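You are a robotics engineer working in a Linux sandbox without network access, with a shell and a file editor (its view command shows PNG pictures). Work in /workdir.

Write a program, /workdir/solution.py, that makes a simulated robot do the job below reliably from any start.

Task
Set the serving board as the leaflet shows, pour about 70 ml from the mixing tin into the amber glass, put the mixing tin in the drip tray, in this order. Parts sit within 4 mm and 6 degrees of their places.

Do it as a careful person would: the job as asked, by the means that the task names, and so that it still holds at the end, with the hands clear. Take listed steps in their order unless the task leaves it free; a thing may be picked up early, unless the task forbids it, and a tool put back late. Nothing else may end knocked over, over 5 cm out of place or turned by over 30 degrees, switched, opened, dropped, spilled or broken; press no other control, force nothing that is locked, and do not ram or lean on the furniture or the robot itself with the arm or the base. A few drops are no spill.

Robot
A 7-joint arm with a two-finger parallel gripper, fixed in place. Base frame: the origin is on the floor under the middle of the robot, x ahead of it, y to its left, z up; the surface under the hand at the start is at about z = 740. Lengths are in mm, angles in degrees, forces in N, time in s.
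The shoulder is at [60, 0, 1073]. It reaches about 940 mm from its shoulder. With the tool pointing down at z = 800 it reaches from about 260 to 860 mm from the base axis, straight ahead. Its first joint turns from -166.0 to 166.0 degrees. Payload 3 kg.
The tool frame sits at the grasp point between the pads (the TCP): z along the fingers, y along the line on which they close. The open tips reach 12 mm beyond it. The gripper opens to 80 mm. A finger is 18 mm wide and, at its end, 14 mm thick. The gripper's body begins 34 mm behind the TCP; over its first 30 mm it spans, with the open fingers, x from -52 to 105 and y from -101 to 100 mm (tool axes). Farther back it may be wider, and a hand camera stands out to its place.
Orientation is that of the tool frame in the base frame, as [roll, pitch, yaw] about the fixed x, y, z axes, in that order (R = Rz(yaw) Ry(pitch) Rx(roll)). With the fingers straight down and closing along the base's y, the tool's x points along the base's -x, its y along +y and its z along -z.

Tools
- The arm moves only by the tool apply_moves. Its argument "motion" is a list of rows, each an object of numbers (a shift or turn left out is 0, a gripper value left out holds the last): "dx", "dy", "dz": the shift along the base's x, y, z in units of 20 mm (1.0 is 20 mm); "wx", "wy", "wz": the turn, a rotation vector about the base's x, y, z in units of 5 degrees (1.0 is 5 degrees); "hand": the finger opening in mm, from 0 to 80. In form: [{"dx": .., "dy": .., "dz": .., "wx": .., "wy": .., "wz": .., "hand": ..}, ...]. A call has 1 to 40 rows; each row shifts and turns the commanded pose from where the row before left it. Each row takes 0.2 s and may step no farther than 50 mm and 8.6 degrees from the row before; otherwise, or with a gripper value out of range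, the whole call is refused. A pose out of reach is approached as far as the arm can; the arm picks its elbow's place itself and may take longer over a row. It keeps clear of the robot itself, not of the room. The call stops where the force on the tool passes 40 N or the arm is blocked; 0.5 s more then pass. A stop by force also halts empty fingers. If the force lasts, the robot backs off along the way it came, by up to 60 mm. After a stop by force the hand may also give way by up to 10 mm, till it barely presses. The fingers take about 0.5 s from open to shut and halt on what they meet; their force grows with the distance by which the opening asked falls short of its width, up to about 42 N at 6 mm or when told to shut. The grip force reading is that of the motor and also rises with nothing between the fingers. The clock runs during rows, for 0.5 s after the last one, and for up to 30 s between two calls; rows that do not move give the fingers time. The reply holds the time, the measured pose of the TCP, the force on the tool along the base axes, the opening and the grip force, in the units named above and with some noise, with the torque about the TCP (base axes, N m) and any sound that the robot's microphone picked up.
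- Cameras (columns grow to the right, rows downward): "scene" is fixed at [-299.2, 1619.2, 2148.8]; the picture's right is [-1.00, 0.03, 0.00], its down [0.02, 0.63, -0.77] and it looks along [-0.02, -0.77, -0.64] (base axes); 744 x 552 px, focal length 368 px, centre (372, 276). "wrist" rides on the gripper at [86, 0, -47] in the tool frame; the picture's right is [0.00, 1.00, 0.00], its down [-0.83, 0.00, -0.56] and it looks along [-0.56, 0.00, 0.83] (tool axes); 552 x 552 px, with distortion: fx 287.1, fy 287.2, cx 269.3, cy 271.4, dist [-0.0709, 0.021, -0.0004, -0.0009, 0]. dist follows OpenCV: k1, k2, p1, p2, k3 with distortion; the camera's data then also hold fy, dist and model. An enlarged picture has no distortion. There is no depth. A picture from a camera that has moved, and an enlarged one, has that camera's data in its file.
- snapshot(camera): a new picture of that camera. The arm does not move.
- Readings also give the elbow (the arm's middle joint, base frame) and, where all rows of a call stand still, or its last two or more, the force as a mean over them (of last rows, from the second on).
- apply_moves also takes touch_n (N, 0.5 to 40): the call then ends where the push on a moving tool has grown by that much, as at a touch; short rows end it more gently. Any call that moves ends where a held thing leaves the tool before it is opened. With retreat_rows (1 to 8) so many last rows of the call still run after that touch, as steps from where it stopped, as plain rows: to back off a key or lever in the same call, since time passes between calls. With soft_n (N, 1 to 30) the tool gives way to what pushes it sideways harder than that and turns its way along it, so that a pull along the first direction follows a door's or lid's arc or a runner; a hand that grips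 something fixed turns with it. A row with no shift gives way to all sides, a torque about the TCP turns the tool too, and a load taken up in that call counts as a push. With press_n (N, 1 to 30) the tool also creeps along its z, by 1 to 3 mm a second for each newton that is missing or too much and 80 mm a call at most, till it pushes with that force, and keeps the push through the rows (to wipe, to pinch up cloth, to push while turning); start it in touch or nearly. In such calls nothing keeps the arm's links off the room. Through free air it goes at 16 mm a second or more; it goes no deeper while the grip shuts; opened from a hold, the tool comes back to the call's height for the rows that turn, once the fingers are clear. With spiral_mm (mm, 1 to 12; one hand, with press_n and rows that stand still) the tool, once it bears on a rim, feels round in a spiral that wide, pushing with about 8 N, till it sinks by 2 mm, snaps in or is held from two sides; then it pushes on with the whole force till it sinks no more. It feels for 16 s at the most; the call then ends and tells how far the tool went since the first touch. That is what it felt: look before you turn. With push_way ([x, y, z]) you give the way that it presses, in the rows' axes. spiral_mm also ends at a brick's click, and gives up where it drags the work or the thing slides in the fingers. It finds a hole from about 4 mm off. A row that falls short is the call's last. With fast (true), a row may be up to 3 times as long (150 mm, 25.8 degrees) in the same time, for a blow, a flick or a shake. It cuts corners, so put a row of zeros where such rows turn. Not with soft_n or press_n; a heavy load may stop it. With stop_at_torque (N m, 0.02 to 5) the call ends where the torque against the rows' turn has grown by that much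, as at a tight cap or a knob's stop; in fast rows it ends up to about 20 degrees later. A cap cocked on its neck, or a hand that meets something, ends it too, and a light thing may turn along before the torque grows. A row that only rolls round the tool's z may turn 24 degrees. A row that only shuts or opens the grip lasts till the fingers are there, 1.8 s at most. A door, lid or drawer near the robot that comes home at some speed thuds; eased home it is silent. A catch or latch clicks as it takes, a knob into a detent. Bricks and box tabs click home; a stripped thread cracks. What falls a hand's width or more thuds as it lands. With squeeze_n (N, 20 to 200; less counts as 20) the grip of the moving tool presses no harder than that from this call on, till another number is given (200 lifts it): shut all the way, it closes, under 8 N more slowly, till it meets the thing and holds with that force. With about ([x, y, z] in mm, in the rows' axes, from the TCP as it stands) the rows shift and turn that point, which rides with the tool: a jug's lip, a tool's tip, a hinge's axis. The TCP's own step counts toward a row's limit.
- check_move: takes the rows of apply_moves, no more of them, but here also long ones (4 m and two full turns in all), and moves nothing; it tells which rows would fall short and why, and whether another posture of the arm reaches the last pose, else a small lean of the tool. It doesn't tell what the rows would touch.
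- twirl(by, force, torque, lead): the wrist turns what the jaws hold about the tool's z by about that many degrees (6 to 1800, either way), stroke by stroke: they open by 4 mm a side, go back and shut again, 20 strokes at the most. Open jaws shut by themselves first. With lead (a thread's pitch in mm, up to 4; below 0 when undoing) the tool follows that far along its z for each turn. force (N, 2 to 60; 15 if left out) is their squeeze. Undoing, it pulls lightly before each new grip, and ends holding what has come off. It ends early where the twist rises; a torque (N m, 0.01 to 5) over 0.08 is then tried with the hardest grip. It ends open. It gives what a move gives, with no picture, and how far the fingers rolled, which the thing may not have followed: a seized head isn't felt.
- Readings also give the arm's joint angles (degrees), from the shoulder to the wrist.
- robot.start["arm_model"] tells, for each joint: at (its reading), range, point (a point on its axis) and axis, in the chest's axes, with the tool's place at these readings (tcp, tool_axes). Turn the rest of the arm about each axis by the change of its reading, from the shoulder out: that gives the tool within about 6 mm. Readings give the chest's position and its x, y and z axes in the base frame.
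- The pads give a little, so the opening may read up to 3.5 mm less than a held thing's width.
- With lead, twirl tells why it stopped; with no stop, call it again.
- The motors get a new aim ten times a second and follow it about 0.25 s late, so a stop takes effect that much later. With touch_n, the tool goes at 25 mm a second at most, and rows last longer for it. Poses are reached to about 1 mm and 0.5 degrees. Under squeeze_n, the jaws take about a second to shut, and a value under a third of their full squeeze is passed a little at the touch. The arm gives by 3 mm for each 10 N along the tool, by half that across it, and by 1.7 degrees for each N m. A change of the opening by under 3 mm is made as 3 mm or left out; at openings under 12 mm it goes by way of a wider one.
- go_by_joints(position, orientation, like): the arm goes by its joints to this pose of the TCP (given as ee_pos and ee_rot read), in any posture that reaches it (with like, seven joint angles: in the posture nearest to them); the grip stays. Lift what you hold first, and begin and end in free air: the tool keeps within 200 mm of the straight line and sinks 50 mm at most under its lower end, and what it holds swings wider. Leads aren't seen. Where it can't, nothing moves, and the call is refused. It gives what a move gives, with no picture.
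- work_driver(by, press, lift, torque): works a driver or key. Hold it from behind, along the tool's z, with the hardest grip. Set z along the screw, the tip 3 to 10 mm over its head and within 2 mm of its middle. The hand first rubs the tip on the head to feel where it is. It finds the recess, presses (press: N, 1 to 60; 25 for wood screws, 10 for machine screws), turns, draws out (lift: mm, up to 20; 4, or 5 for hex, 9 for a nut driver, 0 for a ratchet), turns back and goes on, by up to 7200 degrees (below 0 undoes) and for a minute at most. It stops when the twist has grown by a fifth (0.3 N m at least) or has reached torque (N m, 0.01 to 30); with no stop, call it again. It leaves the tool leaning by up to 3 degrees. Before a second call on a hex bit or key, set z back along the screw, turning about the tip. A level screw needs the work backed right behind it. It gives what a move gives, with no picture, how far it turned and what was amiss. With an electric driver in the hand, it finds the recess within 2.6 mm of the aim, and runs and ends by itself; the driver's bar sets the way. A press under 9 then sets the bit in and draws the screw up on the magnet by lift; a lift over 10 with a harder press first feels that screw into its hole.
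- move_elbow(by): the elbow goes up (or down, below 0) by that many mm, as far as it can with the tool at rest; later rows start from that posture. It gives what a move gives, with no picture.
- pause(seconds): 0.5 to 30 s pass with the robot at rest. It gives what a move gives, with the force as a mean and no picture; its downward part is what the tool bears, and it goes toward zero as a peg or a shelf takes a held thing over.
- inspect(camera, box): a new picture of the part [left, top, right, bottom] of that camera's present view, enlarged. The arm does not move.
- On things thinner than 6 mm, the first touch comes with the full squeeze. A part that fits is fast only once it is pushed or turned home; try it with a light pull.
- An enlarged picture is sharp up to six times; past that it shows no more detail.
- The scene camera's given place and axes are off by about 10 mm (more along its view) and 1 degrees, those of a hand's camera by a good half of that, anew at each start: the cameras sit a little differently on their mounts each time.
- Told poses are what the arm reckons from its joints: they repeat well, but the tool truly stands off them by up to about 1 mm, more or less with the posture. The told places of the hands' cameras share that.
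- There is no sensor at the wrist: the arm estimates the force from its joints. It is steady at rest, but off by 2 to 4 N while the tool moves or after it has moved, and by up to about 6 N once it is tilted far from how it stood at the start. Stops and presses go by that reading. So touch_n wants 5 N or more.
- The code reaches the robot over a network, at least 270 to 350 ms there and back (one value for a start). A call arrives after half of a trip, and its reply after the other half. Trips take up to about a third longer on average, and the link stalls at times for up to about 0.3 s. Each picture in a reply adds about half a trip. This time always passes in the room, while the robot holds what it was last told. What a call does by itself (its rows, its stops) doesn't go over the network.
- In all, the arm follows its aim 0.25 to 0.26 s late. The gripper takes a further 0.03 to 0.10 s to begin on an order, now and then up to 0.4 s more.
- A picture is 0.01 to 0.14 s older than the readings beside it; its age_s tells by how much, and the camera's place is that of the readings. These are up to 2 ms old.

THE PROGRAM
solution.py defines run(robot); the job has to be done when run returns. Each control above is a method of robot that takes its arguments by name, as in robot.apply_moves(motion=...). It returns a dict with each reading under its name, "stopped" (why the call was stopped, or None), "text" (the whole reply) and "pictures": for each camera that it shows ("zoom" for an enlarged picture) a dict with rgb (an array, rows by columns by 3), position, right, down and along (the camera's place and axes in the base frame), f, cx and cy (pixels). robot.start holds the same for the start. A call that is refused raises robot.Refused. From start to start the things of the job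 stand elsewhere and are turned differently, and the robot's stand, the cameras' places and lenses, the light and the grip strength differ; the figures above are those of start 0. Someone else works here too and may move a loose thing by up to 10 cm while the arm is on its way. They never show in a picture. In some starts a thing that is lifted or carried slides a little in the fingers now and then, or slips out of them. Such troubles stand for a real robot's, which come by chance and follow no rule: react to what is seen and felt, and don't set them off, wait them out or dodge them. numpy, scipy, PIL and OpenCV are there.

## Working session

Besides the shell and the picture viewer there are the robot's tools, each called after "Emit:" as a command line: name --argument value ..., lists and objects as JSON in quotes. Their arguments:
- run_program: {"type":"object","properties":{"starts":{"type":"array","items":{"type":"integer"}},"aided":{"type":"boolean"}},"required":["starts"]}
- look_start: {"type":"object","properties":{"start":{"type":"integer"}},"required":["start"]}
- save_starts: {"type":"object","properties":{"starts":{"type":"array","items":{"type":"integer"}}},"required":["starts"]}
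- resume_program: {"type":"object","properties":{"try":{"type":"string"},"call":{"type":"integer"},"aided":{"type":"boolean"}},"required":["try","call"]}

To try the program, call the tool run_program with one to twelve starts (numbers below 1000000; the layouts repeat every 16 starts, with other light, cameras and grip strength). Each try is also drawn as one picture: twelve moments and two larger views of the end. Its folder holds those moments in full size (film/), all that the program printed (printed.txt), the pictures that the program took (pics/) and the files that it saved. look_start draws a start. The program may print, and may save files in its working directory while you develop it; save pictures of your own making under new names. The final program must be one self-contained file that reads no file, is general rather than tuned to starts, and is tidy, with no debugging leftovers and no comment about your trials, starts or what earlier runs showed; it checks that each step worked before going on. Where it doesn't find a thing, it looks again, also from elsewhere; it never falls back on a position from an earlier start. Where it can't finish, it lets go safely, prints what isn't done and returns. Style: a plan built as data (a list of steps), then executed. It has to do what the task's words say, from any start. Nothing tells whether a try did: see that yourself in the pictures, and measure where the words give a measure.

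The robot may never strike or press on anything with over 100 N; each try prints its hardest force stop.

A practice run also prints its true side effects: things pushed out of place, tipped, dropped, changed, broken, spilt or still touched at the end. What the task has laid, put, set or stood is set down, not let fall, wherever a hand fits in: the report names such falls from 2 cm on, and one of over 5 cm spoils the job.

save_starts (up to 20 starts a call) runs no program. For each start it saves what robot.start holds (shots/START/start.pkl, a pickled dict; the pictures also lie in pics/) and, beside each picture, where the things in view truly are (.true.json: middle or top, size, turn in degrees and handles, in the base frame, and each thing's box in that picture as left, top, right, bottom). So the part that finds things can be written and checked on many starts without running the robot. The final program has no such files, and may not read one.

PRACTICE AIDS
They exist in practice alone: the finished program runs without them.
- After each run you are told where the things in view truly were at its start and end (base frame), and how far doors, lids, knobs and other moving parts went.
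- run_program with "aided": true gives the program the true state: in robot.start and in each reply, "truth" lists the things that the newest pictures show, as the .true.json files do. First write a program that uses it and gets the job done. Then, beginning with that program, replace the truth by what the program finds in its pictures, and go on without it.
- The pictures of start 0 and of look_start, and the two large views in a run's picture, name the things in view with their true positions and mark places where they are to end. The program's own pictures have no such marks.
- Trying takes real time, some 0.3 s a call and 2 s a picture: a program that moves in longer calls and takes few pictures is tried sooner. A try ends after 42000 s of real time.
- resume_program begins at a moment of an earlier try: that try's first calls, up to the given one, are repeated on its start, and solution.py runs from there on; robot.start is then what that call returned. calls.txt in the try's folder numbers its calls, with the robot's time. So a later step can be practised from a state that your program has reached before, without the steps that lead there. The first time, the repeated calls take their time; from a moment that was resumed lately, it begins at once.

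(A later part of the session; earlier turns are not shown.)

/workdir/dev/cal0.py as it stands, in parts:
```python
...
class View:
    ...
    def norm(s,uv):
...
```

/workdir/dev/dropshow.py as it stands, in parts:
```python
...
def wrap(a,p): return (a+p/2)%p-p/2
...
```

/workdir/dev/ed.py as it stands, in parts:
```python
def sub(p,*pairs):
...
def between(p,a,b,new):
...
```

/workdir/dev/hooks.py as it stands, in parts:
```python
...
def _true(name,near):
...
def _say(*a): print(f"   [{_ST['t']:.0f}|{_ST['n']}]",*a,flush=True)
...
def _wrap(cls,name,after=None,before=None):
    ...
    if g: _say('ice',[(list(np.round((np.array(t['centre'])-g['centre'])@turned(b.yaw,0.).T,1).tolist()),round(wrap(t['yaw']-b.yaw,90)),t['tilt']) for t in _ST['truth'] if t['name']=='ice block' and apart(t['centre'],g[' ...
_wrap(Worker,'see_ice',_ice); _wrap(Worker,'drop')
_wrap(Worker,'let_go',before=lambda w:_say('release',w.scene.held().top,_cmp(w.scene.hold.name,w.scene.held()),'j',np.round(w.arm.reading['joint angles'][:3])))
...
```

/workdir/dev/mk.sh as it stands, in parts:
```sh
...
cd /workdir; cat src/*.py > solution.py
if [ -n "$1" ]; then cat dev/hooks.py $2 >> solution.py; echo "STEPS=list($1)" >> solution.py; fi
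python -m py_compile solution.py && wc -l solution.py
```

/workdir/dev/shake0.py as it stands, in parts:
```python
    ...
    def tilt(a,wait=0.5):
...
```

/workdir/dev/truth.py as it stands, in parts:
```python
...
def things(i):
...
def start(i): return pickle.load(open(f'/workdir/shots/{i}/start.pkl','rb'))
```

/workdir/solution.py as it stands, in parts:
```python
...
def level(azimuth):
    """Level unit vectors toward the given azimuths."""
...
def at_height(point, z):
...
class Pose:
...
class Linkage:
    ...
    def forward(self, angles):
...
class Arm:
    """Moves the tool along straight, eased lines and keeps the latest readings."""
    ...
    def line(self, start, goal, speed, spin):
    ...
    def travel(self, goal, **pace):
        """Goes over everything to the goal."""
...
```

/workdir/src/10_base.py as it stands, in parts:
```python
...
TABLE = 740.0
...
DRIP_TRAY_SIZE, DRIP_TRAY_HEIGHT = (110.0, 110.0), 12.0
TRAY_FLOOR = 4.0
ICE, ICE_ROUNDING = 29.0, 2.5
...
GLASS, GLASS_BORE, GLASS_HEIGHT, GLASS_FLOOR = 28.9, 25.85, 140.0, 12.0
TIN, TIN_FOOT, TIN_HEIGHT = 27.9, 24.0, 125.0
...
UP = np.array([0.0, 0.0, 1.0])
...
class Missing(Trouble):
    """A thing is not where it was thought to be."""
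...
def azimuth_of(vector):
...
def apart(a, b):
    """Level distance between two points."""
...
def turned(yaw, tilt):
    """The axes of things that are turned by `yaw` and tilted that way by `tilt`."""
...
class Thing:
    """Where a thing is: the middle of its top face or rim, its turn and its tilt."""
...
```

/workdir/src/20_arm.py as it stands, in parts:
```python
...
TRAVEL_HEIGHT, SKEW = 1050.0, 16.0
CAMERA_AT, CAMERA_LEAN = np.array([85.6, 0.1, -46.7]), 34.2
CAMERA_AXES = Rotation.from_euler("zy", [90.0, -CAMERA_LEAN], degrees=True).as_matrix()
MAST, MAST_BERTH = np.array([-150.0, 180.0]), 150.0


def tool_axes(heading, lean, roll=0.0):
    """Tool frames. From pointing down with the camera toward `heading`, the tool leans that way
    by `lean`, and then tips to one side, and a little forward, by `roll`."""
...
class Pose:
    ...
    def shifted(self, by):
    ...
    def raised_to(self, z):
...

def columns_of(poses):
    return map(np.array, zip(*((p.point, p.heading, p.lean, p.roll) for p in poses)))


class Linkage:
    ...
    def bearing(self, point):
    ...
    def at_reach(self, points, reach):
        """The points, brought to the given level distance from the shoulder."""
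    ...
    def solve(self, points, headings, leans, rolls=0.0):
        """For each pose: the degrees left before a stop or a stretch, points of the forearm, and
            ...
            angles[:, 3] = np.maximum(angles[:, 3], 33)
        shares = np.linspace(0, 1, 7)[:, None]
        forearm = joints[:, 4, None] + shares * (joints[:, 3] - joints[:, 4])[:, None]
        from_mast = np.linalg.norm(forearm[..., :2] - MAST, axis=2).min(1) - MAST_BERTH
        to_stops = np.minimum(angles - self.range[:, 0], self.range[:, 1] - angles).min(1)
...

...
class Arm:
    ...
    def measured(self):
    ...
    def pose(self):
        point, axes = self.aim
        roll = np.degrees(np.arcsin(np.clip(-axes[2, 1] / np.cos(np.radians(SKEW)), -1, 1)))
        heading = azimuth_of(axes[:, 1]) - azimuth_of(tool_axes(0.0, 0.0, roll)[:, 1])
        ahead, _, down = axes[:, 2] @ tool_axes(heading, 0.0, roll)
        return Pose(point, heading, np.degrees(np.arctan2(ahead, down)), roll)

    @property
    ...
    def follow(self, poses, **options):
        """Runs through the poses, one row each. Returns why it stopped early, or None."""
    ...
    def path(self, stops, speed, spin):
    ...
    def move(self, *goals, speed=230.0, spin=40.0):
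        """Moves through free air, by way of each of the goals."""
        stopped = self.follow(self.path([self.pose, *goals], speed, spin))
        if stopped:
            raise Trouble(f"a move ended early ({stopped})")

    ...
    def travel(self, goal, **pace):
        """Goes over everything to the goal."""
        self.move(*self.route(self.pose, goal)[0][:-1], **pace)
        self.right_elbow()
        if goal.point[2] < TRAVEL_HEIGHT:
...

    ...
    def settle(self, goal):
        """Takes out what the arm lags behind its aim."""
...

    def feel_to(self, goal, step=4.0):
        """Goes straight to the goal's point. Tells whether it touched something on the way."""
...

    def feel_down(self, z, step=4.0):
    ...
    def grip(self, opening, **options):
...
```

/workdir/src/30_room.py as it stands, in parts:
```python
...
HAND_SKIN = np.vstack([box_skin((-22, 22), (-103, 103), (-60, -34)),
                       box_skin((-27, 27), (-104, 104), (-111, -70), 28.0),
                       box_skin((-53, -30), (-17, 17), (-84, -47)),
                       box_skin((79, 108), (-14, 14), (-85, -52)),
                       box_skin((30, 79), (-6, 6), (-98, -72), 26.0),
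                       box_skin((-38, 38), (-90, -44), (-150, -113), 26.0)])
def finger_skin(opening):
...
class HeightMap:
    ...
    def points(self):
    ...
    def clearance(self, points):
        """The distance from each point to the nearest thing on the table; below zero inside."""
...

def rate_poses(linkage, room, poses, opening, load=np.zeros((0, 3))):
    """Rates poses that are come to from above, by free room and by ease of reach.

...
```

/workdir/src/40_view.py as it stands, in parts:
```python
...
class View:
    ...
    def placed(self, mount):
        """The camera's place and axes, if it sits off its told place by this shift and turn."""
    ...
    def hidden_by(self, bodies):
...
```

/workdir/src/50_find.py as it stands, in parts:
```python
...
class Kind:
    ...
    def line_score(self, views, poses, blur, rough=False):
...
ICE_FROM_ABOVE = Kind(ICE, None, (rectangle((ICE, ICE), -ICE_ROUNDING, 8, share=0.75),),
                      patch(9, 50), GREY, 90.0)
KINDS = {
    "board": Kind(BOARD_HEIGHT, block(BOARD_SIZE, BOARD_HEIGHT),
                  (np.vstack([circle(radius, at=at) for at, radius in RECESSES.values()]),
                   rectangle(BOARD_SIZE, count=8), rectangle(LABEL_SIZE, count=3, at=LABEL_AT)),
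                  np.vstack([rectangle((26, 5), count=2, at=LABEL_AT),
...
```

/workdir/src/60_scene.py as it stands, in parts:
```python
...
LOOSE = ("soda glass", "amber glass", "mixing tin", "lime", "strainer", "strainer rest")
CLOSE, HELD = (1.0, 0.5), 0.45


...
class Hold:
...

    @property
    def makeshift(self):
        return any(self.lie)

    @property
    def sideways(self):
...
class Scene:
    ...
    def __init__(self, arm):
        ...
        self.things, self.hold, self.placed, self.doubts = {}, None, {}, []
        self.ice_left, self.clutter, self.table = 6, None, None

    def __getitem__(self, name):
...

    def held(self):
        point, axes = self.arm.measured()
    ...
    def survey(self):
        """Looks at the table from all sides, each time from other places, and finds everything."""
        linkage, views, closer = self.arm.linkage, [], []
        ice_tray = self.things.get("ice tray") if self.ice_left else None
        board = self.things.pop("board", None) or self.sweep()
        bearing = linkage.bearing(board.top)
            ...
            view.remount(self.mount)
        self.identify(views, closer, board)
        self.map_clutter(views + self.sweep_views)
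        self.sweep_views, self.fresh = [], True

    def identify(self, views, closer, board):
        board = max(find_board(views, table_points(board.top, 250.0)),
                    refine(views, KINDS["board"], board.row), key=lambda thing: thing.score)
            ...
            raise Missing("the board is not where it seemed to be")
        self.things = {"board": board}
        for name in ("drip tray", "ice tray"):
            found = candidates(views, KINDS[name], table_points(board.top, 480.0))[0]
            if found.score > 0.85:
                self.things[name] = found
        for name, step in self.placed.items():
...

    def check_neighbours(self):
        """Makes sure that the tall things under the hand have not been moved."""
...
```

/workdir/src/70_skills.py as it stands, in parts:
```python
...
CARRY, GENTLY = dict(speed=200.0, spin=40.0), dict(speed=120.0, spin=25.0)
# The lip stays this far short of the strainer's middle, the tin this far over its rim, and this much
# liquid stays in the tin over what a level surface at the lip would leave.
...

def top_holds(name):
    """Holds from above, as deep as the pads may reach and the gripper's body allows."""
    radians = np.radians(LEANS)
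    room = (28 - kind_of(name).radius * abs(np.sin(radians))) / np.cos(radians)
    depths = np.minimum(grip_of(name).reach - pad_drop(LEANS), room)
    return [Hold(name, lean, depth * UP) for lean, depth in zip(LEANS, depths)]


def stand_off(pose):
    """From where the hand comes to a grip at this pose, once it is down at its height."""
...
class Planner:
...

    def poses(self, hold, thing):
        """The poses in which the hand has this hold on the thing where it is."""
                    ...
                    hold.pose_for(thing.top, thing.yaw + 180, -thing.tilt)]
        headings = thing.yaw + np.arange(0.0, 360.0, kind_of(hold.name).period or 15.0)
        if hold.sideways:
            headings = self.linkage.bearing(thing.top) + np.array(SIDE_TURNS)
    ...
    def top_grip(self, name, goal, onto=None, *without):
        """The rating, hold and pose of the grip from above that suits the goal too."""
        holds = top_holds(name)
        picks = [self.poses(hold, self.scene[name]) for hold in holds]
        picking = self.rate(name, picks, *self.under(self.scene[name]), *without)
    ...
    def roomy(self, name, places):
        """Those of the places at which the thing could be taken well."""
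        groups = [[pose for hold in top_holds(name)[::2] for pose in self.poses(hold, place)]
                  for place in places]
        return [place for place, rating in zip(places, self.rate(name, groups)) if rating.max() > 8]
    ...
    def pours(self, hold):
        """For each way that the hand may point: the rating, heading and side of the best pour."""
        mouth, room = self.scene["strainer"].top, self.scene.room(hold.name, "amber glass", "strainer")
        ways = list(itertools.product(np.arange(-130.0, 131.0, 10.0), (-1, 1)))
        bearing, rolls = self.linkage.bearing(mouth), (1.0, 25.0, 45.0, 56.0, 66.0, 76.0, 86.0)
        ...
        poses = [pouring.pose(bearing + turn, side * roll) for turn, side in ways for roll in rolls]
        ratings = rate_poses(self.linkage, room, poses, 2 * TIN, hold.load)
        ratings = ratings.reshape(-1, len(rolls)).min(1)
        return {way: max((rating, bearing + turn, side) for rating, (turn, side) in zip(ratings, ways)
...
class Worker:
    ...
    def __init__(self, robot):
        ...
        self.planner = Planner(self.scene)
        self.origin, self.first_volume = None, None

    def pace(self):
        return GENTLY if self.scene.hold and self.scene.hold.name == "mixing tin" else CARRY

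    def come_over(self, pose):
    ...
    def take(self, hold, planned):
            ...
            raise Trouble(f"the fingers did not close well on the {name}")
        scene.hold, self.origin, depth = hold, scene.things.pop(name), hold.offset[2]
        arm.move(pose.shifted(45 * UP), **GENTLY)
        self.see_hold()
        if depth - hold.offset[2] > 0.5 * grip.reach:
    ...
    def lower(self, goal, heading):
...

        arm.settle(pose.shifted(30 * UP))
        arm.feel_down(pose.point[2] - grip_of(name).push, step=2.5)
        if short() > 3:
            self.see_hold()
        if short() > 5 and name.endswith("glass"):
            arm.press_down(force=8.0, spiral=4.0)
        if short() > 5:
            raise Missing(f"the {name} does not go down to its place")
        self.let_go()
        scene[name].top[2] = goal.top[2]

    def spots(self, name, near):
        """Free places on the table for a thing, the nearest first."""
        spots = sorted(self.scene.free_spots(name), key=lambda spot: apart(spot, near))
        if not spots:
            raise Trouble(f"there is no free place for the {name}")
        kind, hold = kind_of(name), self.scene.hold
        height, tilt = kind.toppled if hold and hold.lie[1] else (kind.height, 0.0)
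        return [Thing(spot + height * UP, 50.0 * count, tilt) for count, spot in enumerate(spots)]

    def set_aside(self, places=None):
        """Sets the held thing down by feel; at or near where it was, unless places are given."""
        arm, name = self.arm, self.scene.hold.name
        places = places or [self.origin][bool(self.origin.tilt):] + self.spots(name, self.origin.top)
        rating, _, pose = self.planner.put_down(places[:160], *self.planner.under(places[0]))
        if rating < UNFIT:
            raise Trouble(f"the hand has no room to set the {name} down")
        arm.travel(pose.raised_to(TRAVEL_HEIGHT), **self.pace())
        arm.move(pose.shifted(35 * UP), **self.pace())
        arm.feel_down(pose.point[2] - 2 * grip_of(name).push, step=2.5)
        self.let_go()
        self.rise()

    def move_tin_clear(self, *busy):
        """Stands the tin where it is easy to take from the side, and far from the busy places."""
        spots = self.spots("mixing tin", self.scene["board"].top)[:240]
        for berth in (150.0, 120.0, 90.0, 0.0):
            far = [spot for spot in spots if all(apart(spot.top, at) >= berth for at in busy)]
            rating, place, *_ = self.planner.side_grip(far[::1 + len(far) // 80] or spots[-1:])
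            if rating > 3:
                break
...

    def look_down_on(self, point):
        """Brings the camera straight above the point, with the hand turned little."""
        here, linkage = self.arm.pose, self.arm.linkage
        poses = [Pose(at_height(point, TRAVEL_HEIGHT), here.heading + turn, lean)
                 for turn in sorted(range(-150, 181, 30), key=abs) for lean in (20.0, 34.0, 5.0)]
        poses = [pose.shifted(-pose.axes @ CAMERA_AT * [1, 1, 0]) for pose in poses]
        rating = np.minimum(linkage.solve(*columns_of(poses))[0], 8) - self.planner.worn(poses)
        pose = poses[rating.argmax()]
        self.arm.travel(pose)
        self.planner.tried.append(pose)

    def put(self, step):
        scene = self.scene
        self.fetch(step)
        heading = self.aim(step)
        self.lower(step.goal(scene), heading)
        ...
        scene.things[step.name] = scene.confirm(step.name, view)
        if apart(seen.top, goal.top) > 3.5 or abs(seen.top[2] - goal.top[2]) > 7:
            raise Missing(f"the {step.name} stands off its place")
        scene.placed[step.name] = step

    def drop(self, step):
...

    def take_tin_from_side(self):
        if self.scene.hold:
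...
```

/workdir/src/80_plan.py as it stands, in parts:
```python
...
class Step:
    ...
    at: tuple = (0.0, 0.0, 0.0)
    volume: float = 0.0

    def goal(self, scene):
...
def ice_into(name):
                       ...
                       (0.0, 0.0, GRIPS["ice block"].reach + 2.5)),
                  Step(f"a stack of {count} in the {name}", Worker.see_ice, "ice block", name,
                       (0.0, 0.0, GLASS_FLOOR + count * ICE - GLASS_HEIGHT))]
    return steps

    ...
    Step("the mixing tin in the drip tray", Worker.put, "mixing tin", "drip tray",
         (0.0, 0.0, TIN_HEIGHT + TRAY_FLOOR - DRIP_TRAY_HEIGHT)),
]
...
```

View /workdir/dev/v.png

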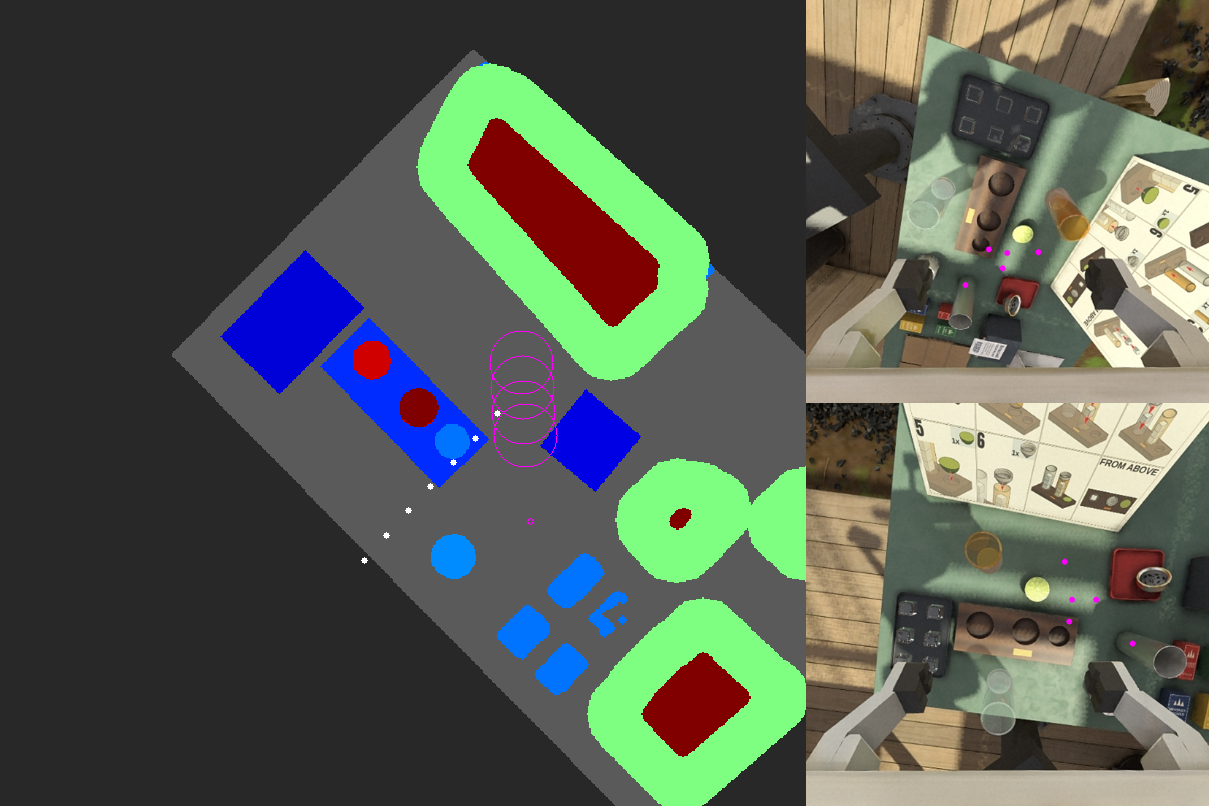

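```bash
cd /workdir; cat > /tmp/go.py <<'E'
def run(robot):
    arm=Arm(robot); K=arm.linkage; out=[]
    def shot():
        p=robot.start['pictures']['scene']; A=np.array([p['right'],p['down'],p['along']])
        _,_,J,ax=K.forward(np.array([arm.reading['joint angles']])); c=A@(J[0,4]-p['position']); u=c[:2]/c[2]*p['f']+[p['cx'],p['cy']]
        z=robot.inspect(camera='scene',box=[int(u[0]-62),int(u[1]-46),int(u[0]+62),int(u[1]+46)])['pictures']['zoom']
        A=np.array([z['right'],z['down'],z['along']]); im=z['rgb'].copy()
        def px(q): c=A@(q-z['position']); return tuple((c[:2]/c[2]*z['f']+[z['cx'],z['cy']]).astype(int).tolist())
        for a,b in zip(J[0],J[0,1:]): cv2.line(im,px(a),px(b),(255,0,0),1)
        cv2.line(im,px(J[0,5]),px(J[0,5]+100*ax[0,5]),(0,255,0),2); out.append(cv2.resize(im,(600,446)))
        print(np.round(arm.reading['joint angles']))
    for b,turn,lean in ((0,180,0),(60,180,0),(0,-120,70),(0,100,70)):
        arm.travel(Pose(at_height(K.shoulder+560*level(b),1100.),b+turn,lean)); shot()
    cv2.imwrite('arm.png',np.vstack([np.hstack(out[:2]),np.hstack(out[2:])])[...,::-1]); print(robot.start['arm_model'])
E
cat src/*.py /tmp/go.py > solution.py
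```

```text
(no output)
```

Emit:
run_program --starts '[0]' --aided true

```text
start 0: the program ran to its end; ended at 26 s after 10 calls; force stops 0; side effects: none; picture: runs/028_start0/film.png
truly, at the start (base frame, mm): serving board middle [634.0, 179.0, 752.0], turned -86.0 degrees; amber glass middle [755.0, 392.0, 810.0], turned -177.0 degrees; soda glass middle [752.0, 201.0, 810.0], turned -73.0 degrees; ice block middle [478.0, 461.0, 758.0], turned -104.0 degrees; ice block middle [463.0, 403.0, 758.0], turned -104.0 degrees; ice block middle [536.0, 447.0, 758.0], turned -104.0 degrees; ice block middle [522.0, 389.0, 758.0], turned -104.0 degrees; ice block middle [594.0, 433.0, 758.0], turned -104.0 degrees; ice block middle [580.0, 374.0, 758.0], turned -104.0 degrees; cone strainer middle [482.0, -71.0, 758.0], turned 7.0 degrees; garnish lime middle [449.0, 139.0, 752.0], turned 168.0 degrees; mixing tin middle [564.0, -85.0, 803.0], turned 4.0 degrees; serve drips top [797.0, 37.0, 744.0], turned 173.0 degrees
truly, at the end (base frame, mm): serving board middle [634.0, 179.0, 752.0], turned -86.0 degrees; amber glass middle [755.0, 392.0, 810.0], turned -177.0 degrees; soda glass middle [752.0, 201.0, 810.0], turned -73.0 degrees; ice block middle [478.0, 461.0, 758.0], turned -104.0 degrees; ice block middle [463.0, 403.0, 758.0], turned -104.0 degrees; ice block middle [536.0, 447.0, 758.0], turned -104.0 degrees; ice block middle [522.0, 389.0, 758.0], turned -104.0 degrees; ice block middle [594.0, 433.0, 758.0], turned -104.0 degrees; ice block middle [580.0, 374.0, 758.0], turned -104.0 degrees; cone strainer middle [482.0, -71.0, 758.0], turned 7.0 degrees; garnish lime middle [449.0, 139.0, 752.0], turned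 168.0 degrees; mixing tin middle [564.0, -85.0, 803.0], turned 4.0 degrees; serve drips top [797.0, 37.0, 744.0], turned 173.0 degrees; shipping label middle [728.0, -200.0, 815.0], turned -90.0 degrees; strainer rest middle [472.0, -7.0, 760.0], turned -67.0 degrees; bitters box middle [595.0, -155.0, 756.0], turned -90.0 degrees
[ -0.   1.   0. 113.   0.  66.   0.]
[ 29.   1.  31. 113.  -1.  66.   1.]
[ 12.  31.   6.  81. -50. 122. -45.]
[-18.  19.  -1. 101.  57. 104.  51.]
{'at': [-1.24, -19.49, -1.14, 115.12, -0.39, 84.38, -2.26], 'range': [[-164.0, 164.0], [-99.0, 99.0], [-164.0, 164.0], [6.0, 174.0], [-164.0, 164.0], [-33.0, 179.0], [-209.0, 119.0]], 'point': [[60.0, 0.0, 0.0], [60.0, 0.0, 0.0], [-45.4, 2.3, 297.9], [32.3, -1.0, 325.4], [422.2, -17.1, 369.8], [422.2, -17.1, 369.8], [510.1, -20.6, 262.8]], 'axis': [[0.0, 0.0, 1.0], [0.0217, 0.9998, 0.0], [-0.3335, 0.0072, 0.9427], [0.0404, 0.9992, 0.0066], [0.9944, -0.0396, -0.0982], [0.0397, 0.9992, -0.0002], [-0.0003, -0.0002, -1.0]], 'slides': [False, False, False, False, False, False, False], 'tcp': [510.1, -20.6, 162.8], 'tool_axes': [[-1.0, 0.0003, 0.0003], [0.0003, 1.0, -0.0002], [-0.0003, -0.0002, -1.0]]}
```

View /workdir/runs/028_start0/arm.png

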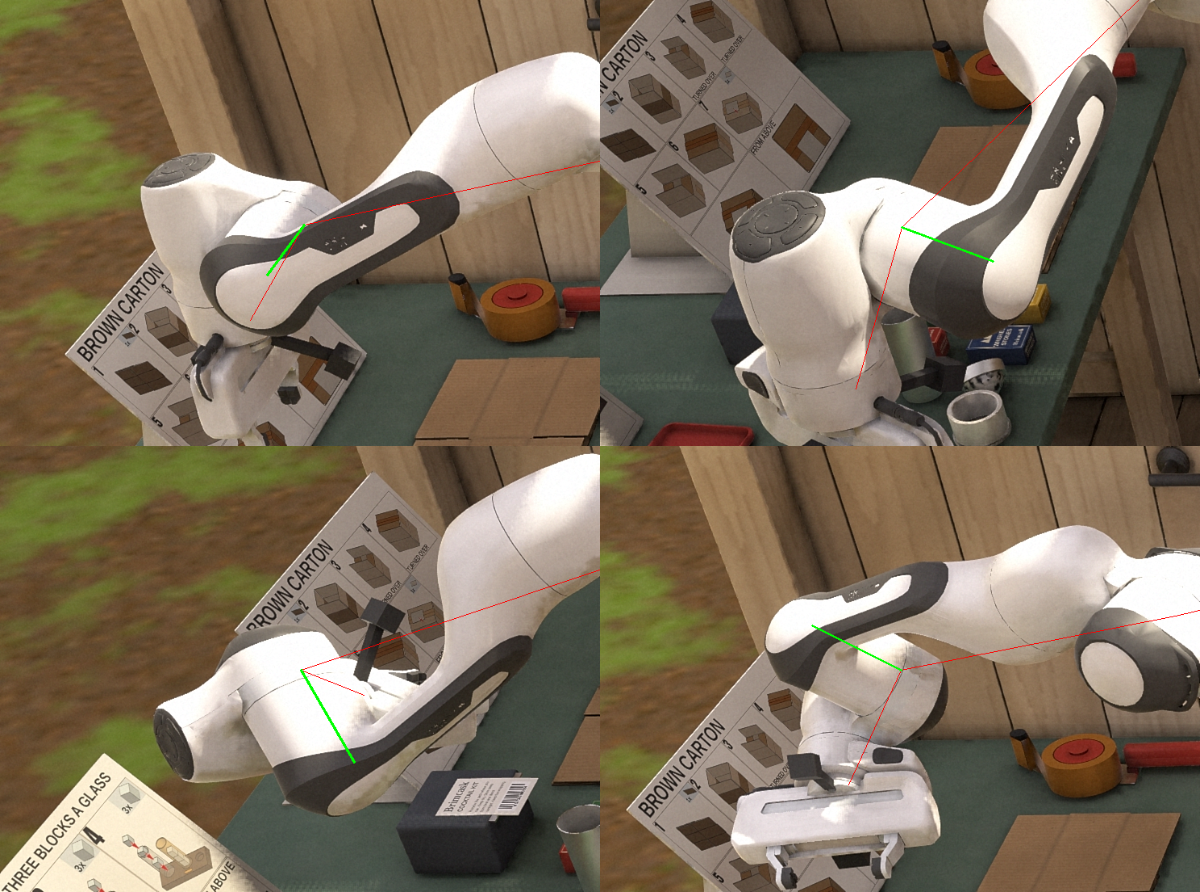

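```bash
cd /workdir; cat > /tmp/e.py <<'E'
import sys; sys.path.insert(0,'dev')
from ed import *
sub('src/20_arm.py',
('''def columns_of(poses):''','''def pose_of(point, axes):
    roll = np.degrees(np.arcsin(np.clip(-axes[2, 1] / np.cos(np.radians(SKEW)), -1, 1)))
    heading = azimuth_of(axes[:, 1]) - azimuth_of(tool_axes(0.0, 0.0, roll)[:, 1])
    ahead, _, down = axes[:, 2] @ tool_axes(heading, 0.0, roll)
    return Pose(point, heading, np.degrees(np.arctan2(ahead, down)), roll)


def columns_of(poses):'''),
('''        point, axes = self.aim
        roll = np.degrees(np.arcsin(np.clip(-axes[2, 1] / np.cos(np.radians(SKEW)), -1, 1)))
        heading = azimuth_of(axes[:, 1]) - azimuth_of(tool_axes(0.0, 0.0, roll)[:, 1])
        ahead, _, down = axes[:, 2] @ tool_axes(heading, 0.0, roll)
        return Pose(point, heading, np.degrees(np.arctan2(ahead, down)), roll)
''','''        return pose_of(*self.aim)
'''),
('''        shares = np.linspace(0, 1, 7)[:, None]
        forearm = joints[:, 4, None] + shares * (joints[:, 3] - joints[:, 4])[:, None]
''','''        forearm = joints[:, 4, None] + FOREARM[:, :2] @ axes[:, 4:6]
'''),
('''MAST, MAST_BERTH = np.array([-150.0, 180.0]), 150.0
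''','''MAST, MAST_BERTH = np.array([-150.0, 180.0]), 150.0
# Balls that hold the forearm: their places from the wrist along its two axes, and their radii.
FOREARM = np.array([(0, 0, 70), (-70, 0, 70), (-140, 0, 70), (-210, 10, 75), (-290, 0, 80),
                    (-380, 0, 80), (0, 80, 64), (-70, 85, 58), (-140, 75, 58)], float)
'''),
('''        """Goes over everything to the goal."""
''','''        """Goes over everything to the goal."""
        self.aim = self.measured()
'''),
('''    def feel_to(self, goal''','''    def true_up(self, goal):
        """Rocks the hand a little till its joints, which stick, stop at just the goal's tilt."""
        for allowed in np.linspace(0.05, 0.15, 30):
            here, aim = pose_of(*self.measured()), self.pose
            miss, tip = goal.point - here.point, goal.lean - here.lean
            if max(abs(tip), abs(here.roll)) < allowed and np.hypot(*miss[:2]) < 0.8:
                break
            aim = Pose(aim.point + miss / 3, aim.heading, aim.lean + tip / 3,
                       aim.roll - here.roll / 3)
            if self.follow([replace(aim, lean=aim.lean + 1.5, roll=aim.roll + 1.5), aim]):
                break

    def feel_to(self, goal'''),
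('''        stopped = self.follow(self.path([self.pose, *goals], speed, spin))
        if stopped:
''','''        self.run(self.path([self.pose, *goals], speed, spin))

    def run(self, poses):
        stopped = self.follow(poses)
        if stopped:
'''))
between('src/30_room.py','def rate_poses',None,'''def rate_poses(linkage, room, poses, opening, load=np.zeros((0, 3)), arm_room=None):
    """Rates poses that are come to from above, by free room and by ease of reach.

    The rating is below zero where a pose is unfit. `load` holds points of a thing in the hand,
    and `arm_room` takes the place of `room` for all that is behind the hand.
    """
    points, *angles = columns_of(poses)
    ease, forearm, _ = linkage.solve(points, *angles)
    lifted = np.c_[points[:, :2], np.maximum(points[:, 2], TRAVEL_HEIGHT)]
    ease = np.minimum(ease, linkage.solve(lifted, *angles[:2])[0])
    axes = tool_axes(*angles).transpose(0, 2, 1)
    skin = points[:, None] + np.vstack([HAND_SKIN, load, finger_skin(opening)]) @ axes
    wrist = points[:, None] + np.outer([-140, -180, -220, -260], UP) @ axes
    links = (arm_room or room).clearance(np.concatenate([wrist, forearm], 1))
    free = np.min([room.clearance(skin).min(1), (links - [*[50] * 4, *FOREARM[:, 2]]).min(1),
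                   skin[:, :len(HAND_SKIN), 2].min(1) - TABLE - DRIP_TRAY_HEIGHT], 0)
    rating = np.minimum(free - 2, 1.5 * (ease - 2))
    return np.minimum(rating, 14) + 0.15 * np.clip(rating - 14, 0, 40)
''')
sub('src/60_scene.py',
('''        self.ice_left, self.clutter, self.table = 6, None, None
''','''        self.ice_in, self.clutter, self.table = {}, None, None
'''),
('''    def held(self):''','''    @property
    def ice_left(self):
        return ICE_BLOCKS - sum(self.ice_in.values())

    def held(self):'''),
('''CLOSE, HELD = (1.0, 0.5), 0.45
''','''CLOSE, HELD, ICE_BLOCKS = (1.0, 0.5), 0.45, 6
'''),
('''        linkage, views, closer = self.arm.linkage, [], []
        ice_tray =''','''        linkage, views, closer = self.arm.linkage, [], []
        on_board = [self.hull(name) for name in self.placed]
        ice_tray ='''),
('''        self.identify(views, closer, board)
''','''        self.refind_board([view.hidden_by(view.hiding + on_board) for view in views], board)
        self.identify(views, closer)
'''),
('''    def identify(self, views, closer, board):
''','''    def refind_board(self, views, board):
'''),
('''        self.things = {"board": board}
        for name in''','''        self.things = {"board": board}

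    def identify(self, views, closer):
        board = self["board"]
        for name in'''),
('''            if found.score > 0.85:
''','''            if found.score > 0.75:
'''),
('''    def check_neighbours(self):''','''    def top_block(self, name):
        """The top ice block in a glass, with its place given from the glass's axis."""
        glass = self.held() if self.hold else self[name]
        depth = GLASS_HEIGHT - GLASS_FLOOR - self.ice_in[name] * ICE
        view = self.picture(glass.top - depth / 3 * UP, 100.0, of_held=True)
        glass, aside = refine([view], KINDS[name], glass.row, CLOSE), np.arange(-9.5, 9.6, 0.5)
        poses = spread(glass.row, aside, aside, -depth, np.arange(-45.0, 45.0, 2.0), 0)
        scores = ICE_FROM_ABOVE.line_score([view], poses, 0.4)
        poses, scores = (values[np.argsort(-scores)[:3000]] for values in (poses, scores))
        scores = scores + 0.5 * KINDS["ice block"].line_score([view], poses, 0.4)
        best = poses[scores.argmax()]
        return Thing((best[:3] - glass.top) * [1, 1, 0], best[3], score=float(scores.max()))

    def check_neighbours(self):'''))
sub('src/70_skills.py',
('''def top_holds(name):
    """Holds from above, as deep as the pads may reach and the gripper's body allows."""
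    radians = np.radians(LEANS)
    room = (28 - kind_of(name).radius * abs(np.sin(radians))) / np.cos(radians)
    depths = np.minimum(grip_of(name).reach - pad_drop(LEANS), room)
    return [Hold(name, lean, depth * UP) for lean, depth in zip(LEANS, depths)]


''',''),
('''    def poses(self, hold, thing):''','''    def top_holds(self, name):
        """Holds from above, as deep as the pads may reach and the gripper's body allows. A glass
        with ice is held so that the camera sees into it."""
        leans = LEANS[LEANS >= 20] if name in self.scene.ice_in else LEANS
        radians = np.radians(leans)
        room = (28 - kind_of(name).radius * abs(np.sin(radians))) / np.cos(radians)
        depths = np.minimum(grip_of(name).reach - pad_drop(leans), room)
        return [Hold(name, lean, depth * UP) for lean, depth in zip(leans, depths)]

    def poses(self, hold, thing):'''),
('''        headings = thing.yaw + np.arange(0.0, 360.0, kind_of(hold.name).period or 15.0)
''','''        square = kind_of(hold.name).period or hold.name in self.scene.ice_in
        headings = thing.yaw + np.arange(0.0, 360.0, 90.0 if square else 15.0)
'''),
('holds = top_holds(name)\n','holds = self.top_holds(name)\n'),
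('''        groups = [[pose for hold in top_holds(name)[::2] for pose in self.poses(hold, place)]
''','''        groups = [[pose for hold in self.top_holds(name)[::2] for pose in self.poses(hold, place)]
'''),
('''        mouth, room = self.scene["strainer"].top, self.scene.room(hold.name, "amber glass", "strainer")
''','''        scene = self.scene
        mouth, room = scene["strainer"].top, scene.room(hold.name, "amber glass", "strainer")
'''),
('''2 * TIN, hold.load)
''','''2 * TIN, hold.load, scene.room(hold.name))
'''),
('''        self.origin, self.first_volume = None, None
''','''        self.origin, self.first_volume, self.homes = None, None, {}
'''),
('''        return GENTLY if self.scene.hold and self.scene.hold.name == "mixing tin" else CARRY
''','''        hold = self.scene.hold
        return GENTLY if hold and hold.name in ("mixing tin", *self.scene.ice_in) else CARRY
'''),
('''        scene.hold, self.origin, depth = hold, scene.things.pop(name), hold.offset[2]
''','''        scene.hold, self.origin, depth = hold, scene.things.pop(name), hold.offset[2]
        hold.lean += pose_of(*arm.measured()).lean - pose.lean
'''),
('''    def look_down_on(self, point):
        """Brings the camera straight above the point, with the hand turned little."""
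        here, linkage = self.arm.pose, self.arm.linkage
        poses = [Pose(at_height(point, TRAVEL_HEIGHT), here.heading + turn, lean)
                 for turn in sorted(range(-150, 181, 30), key=abs) for lean in (20.0, 34.0, 5.0)]
        poses = [pose.shifted(-pose.axes @ CAMERA_AT * [1, 1, 0]) for pose in poses]
        rating = np.minimum(linkage.solve(*columns_of(poses))[0], 8) - self.planner.worn(poses)
        pose = poses[rating.argmax()]
        self.arm.travel(pose)
''','''    def look_down_on(self, point, height=TRAVEL_HEIGHT):
        """Brings the camera straight above the point, with the hand turned little."""
        arm = self.arm
        poses = [Pose(at_height(point, height), arm.pose.heading + turn, lean)
                 for turn in sorted(range(-150, 181, 30), key=abs) for lean in (20.0, 34.0, 5.0)]
        poses = [pose.shifted(-pose.axes @ CAMERA_AT * [1, 1, 0]) for pose in poses]
        rating = np.minimum(rate_poses(arm.linkage, self.scene.room(), poses, arm.opening), 9)
        pose = poses[np.argmax(rating - self.planner.worn(poses))]
        arm.travel(pose)
'''),
('''        if apart(seen.top, goal.top) > 3.5 or abs(seen.top[2] - goal.top[2]) > 7:
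            raise Missing(f"the {step.name} stands off its place")
        scene.placed[step.name] = step
''','''        if apart(seen.top, goal.top) > step.slack or abs(seen.top[2] - goal.top[2]) > 7:
            raise Missing(f"the {step.name} stands off its place")
        scene.placed[step.name] = self.homes[step.name] = step
'''))
between('src/70_skills.py','        arm.settle(pose.shifted(30 * UP))\n        if arm.feel_down(pose.point[2]):\n            raise Missing(f"the ice','    def take_tin_from_side','''        arm.settle(pose.shifted(30 * UP))
        if arm.feel_down(pose.point[2]) and self.holds_on():
            raise Missing(f"the ice block does not pass the rim of the {step.onto}")
        arm.true_up(pose)
        scene.hold = None
        scene.ice_in[step.onto] = scene.ice_in.get(step.onto, 0) + 1
        arm.grip(grip_of(step.name).wide)

    def rock_ice(self):
        """Rocks the held glass, which squares its ice and lines it up against one wall."""
        arm, name = self.arm, self.scene.hold.name
        here, linkage = arm.pose.raised_to(TRAVEL_HEIGHT), arm.linkage
        point = linkage.at_reach(here.point, min(apart(here.point, linkage.shoulder), 600.0))
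        pose = Pose(point, linkage.bearing(point) + np.copysign(90, self.planner.turn(here)),
                    self.scene.hold.lean)
        arm.travel(pose, **GENTLY)
        for _ in range(4):
            swings = ROCKING * np.sin(np.arange(1, 81) * np.pi / 10)
            arm.run([replace(pose, lean=pose.lean + swing) for swing in swings])
            self.see_hold()
            pose.lean = self.scene.hold.lean
            arm.move(pose)
            block = self.scene.top_block(name)
            if abs(wrap(block.yaw - pose.heading, 90)) < 3.5:
                break
        return block

    def centre_ice(self, block):
        """Slides the ice to the held glass's middle: the glass gathers speed and stops short."""
        arm, middle, threshold = self.arm, self.arm.pose, SLIDE_FROM
        for _ in range(10):
            distance = np.linalg.norm(block.top)
            if distance < 1.4:
                break
            way = -block.top / distance
            stride = way * min(threshold + distance / SLIDE_GAIN, 48.0)
            arm.move(middle.shifted(-1.5 * stride), **GENTLY)
            arm.run([middle.shifted(share * stride) for share in (-1.3, -0.9, -0.3, 0.5, 1.5)])
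            block = self.scene.top_block(self.scene.hold.name)
            threshold -= 0.4 * (block.top @ way) / SLIDE_GAIN

    def right_ice(self, step):
        """Sees to it that the ice in a glass lies in its middle and square with the board."""
        scene, name, home = self.scene, step.onto, self.homes[step.onto]
        for attempt in range(4):
            if name not in scene.placed:
                self.put(home)
            self.look_down_on(scene[name].top, scene[name].top[2] + 45)
            block = scene.top_block(name)
            distance, turn = np.linalg.norm(block.top), wrap(block.yaw - scene["board"].yaw, 90)
            if block.score > 0.75 and distance < 2.9 and abs(turn) < 4.5:
                return
            if attempt == 3:
                print(f"The ice in the {name} stays {distance:.0f} mm and {turn:.0f} degrees off.")
                return
            del scene.placed[name]
            scene[name].yaw = scene["board"].yaw
            self.fetch(home)
            self.centre_ice(self.rock_ice())

''')
sub('src/70_skills.py',('''# The lip stays''','''# A glass is rocked by this angle. Its ice slides at a stop from this many mm a row on, and by this
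# share of each further mm.
ROCKING, SLIDE_FROM, SLIDE_GAIN = 25.0, 28.0, 0.7
# The lip stays'''))
sub('src/80_plan.py',('''    volume: float = 0.0
''','''    slack: float = 3.5
    volume: float = 0.0
'''),
('''                  Step(f"a stack of {count} in the {name}", Worker.see_ice, "ice block", name,
                       (0.0, 0.0, GLASS_FLOOR + count * ICE - GLASS_HEIGHT))]
''','''                  Step(f"a square stack of {count} in the {name}", Worker.right_ice, "ice block",
                       name)]
'''),
('''TIN_HEIGHT + TRAY_FLOOR - DRIP_TRAY_HEIGHT)),''','''TIN_HEIGHT + TRAY_FLOOR - DRIP_TRAY_HEIGHT), slack=15.0),'''))
sub('dev/hooks.py',("_wrap(Worker,'see_ice',_ice); _wrap(Worker,'drop')",
"""_wrap(Worker,'right_ice',_ice); _wrap(Worker,'drop')
def _tb_(s,r,n):
    g=s.held() if s.hold else s[n]; tg=_true(n,g.top); e=''
    if tg:
        c=sorted([t for t in _ST['truth'] if t['name']=='ice block' and apart(t['centre'],tg['centre'])<25 and abs(t['centre'][2]-tg['centre'][2])<60],key=lambda t:t['centre'][2]); h=g.yaw if s.hold else s['board'].yaw
        e=' true '+' '.join('%.0f,%.0f/%.0f'%(*(np.subtract(t['centre'],tg['centre'])@turned(h,0.).T)[:2],wrap(t['yaw']-h,90)) for t in c)
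        e='%.1f,%.1f/%.0f'%(*(r.top@turned(h,0.).T)[:2],wrap(r.yaw-h,90))+e
    _say('block','held' if s.hold else 'down',f'{r.score:.2f}',e)
_wrap(Scene,'top_block',_tb_)
def _tu(a,r,g): h=pose_of(*a.measured()); _say('true_up',_ST['n']-_ST['n0'],'%.2f %.2f'%(h.lean-g.lean,h.roll),h.point-g.point)
_wrap(Arm,'true_up',_tu,before=lambda a,g:_ST.update(n0=_ST['n']))"""))
E
python /tmp/e.py; grep -n "top_holds\|see_ice\|ice_left" dev/*.py | cut -c1-100 | head -20
cat > dev/force_ice.py <<'E'
_tu0=Arm.true_up; _rng=np.random.default_rng(int(_tm.time()))
def _bad(a,g):
    off=level(_rng.uniform(0,360))*_rng.uniform(2.5,4.5); g=replace(g.shifted(off),heading=g.heading+_rng.choice([0,1,1])*_rng.uniform(-30,30)); a.move(g)
Arm.true_up=_bad
E
dev/mk.sh 'range(14)' dev/force_ice.py
```

```text
dev/drop1.py:58:    del scene.things[name]; scene.ice_left-=1; scene.fresh=True
dev/hold0.py:4:    name,lean,off,row=r['hold']; h=[x for x in top_holds(name) if x.lean==lean][0]
dev/ice_eval.py:5:    L=[x for x in load(n) if x['tag']=='see_ice']
dev/plan_test.py:20:        if st.skill is Worker.see_ice: continue
dev/rock0.py:14:    G=np.array(g['centre']); hold=[h for h in top_holds(glass) if h.lean==lean][0]
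1867 solution.py
```

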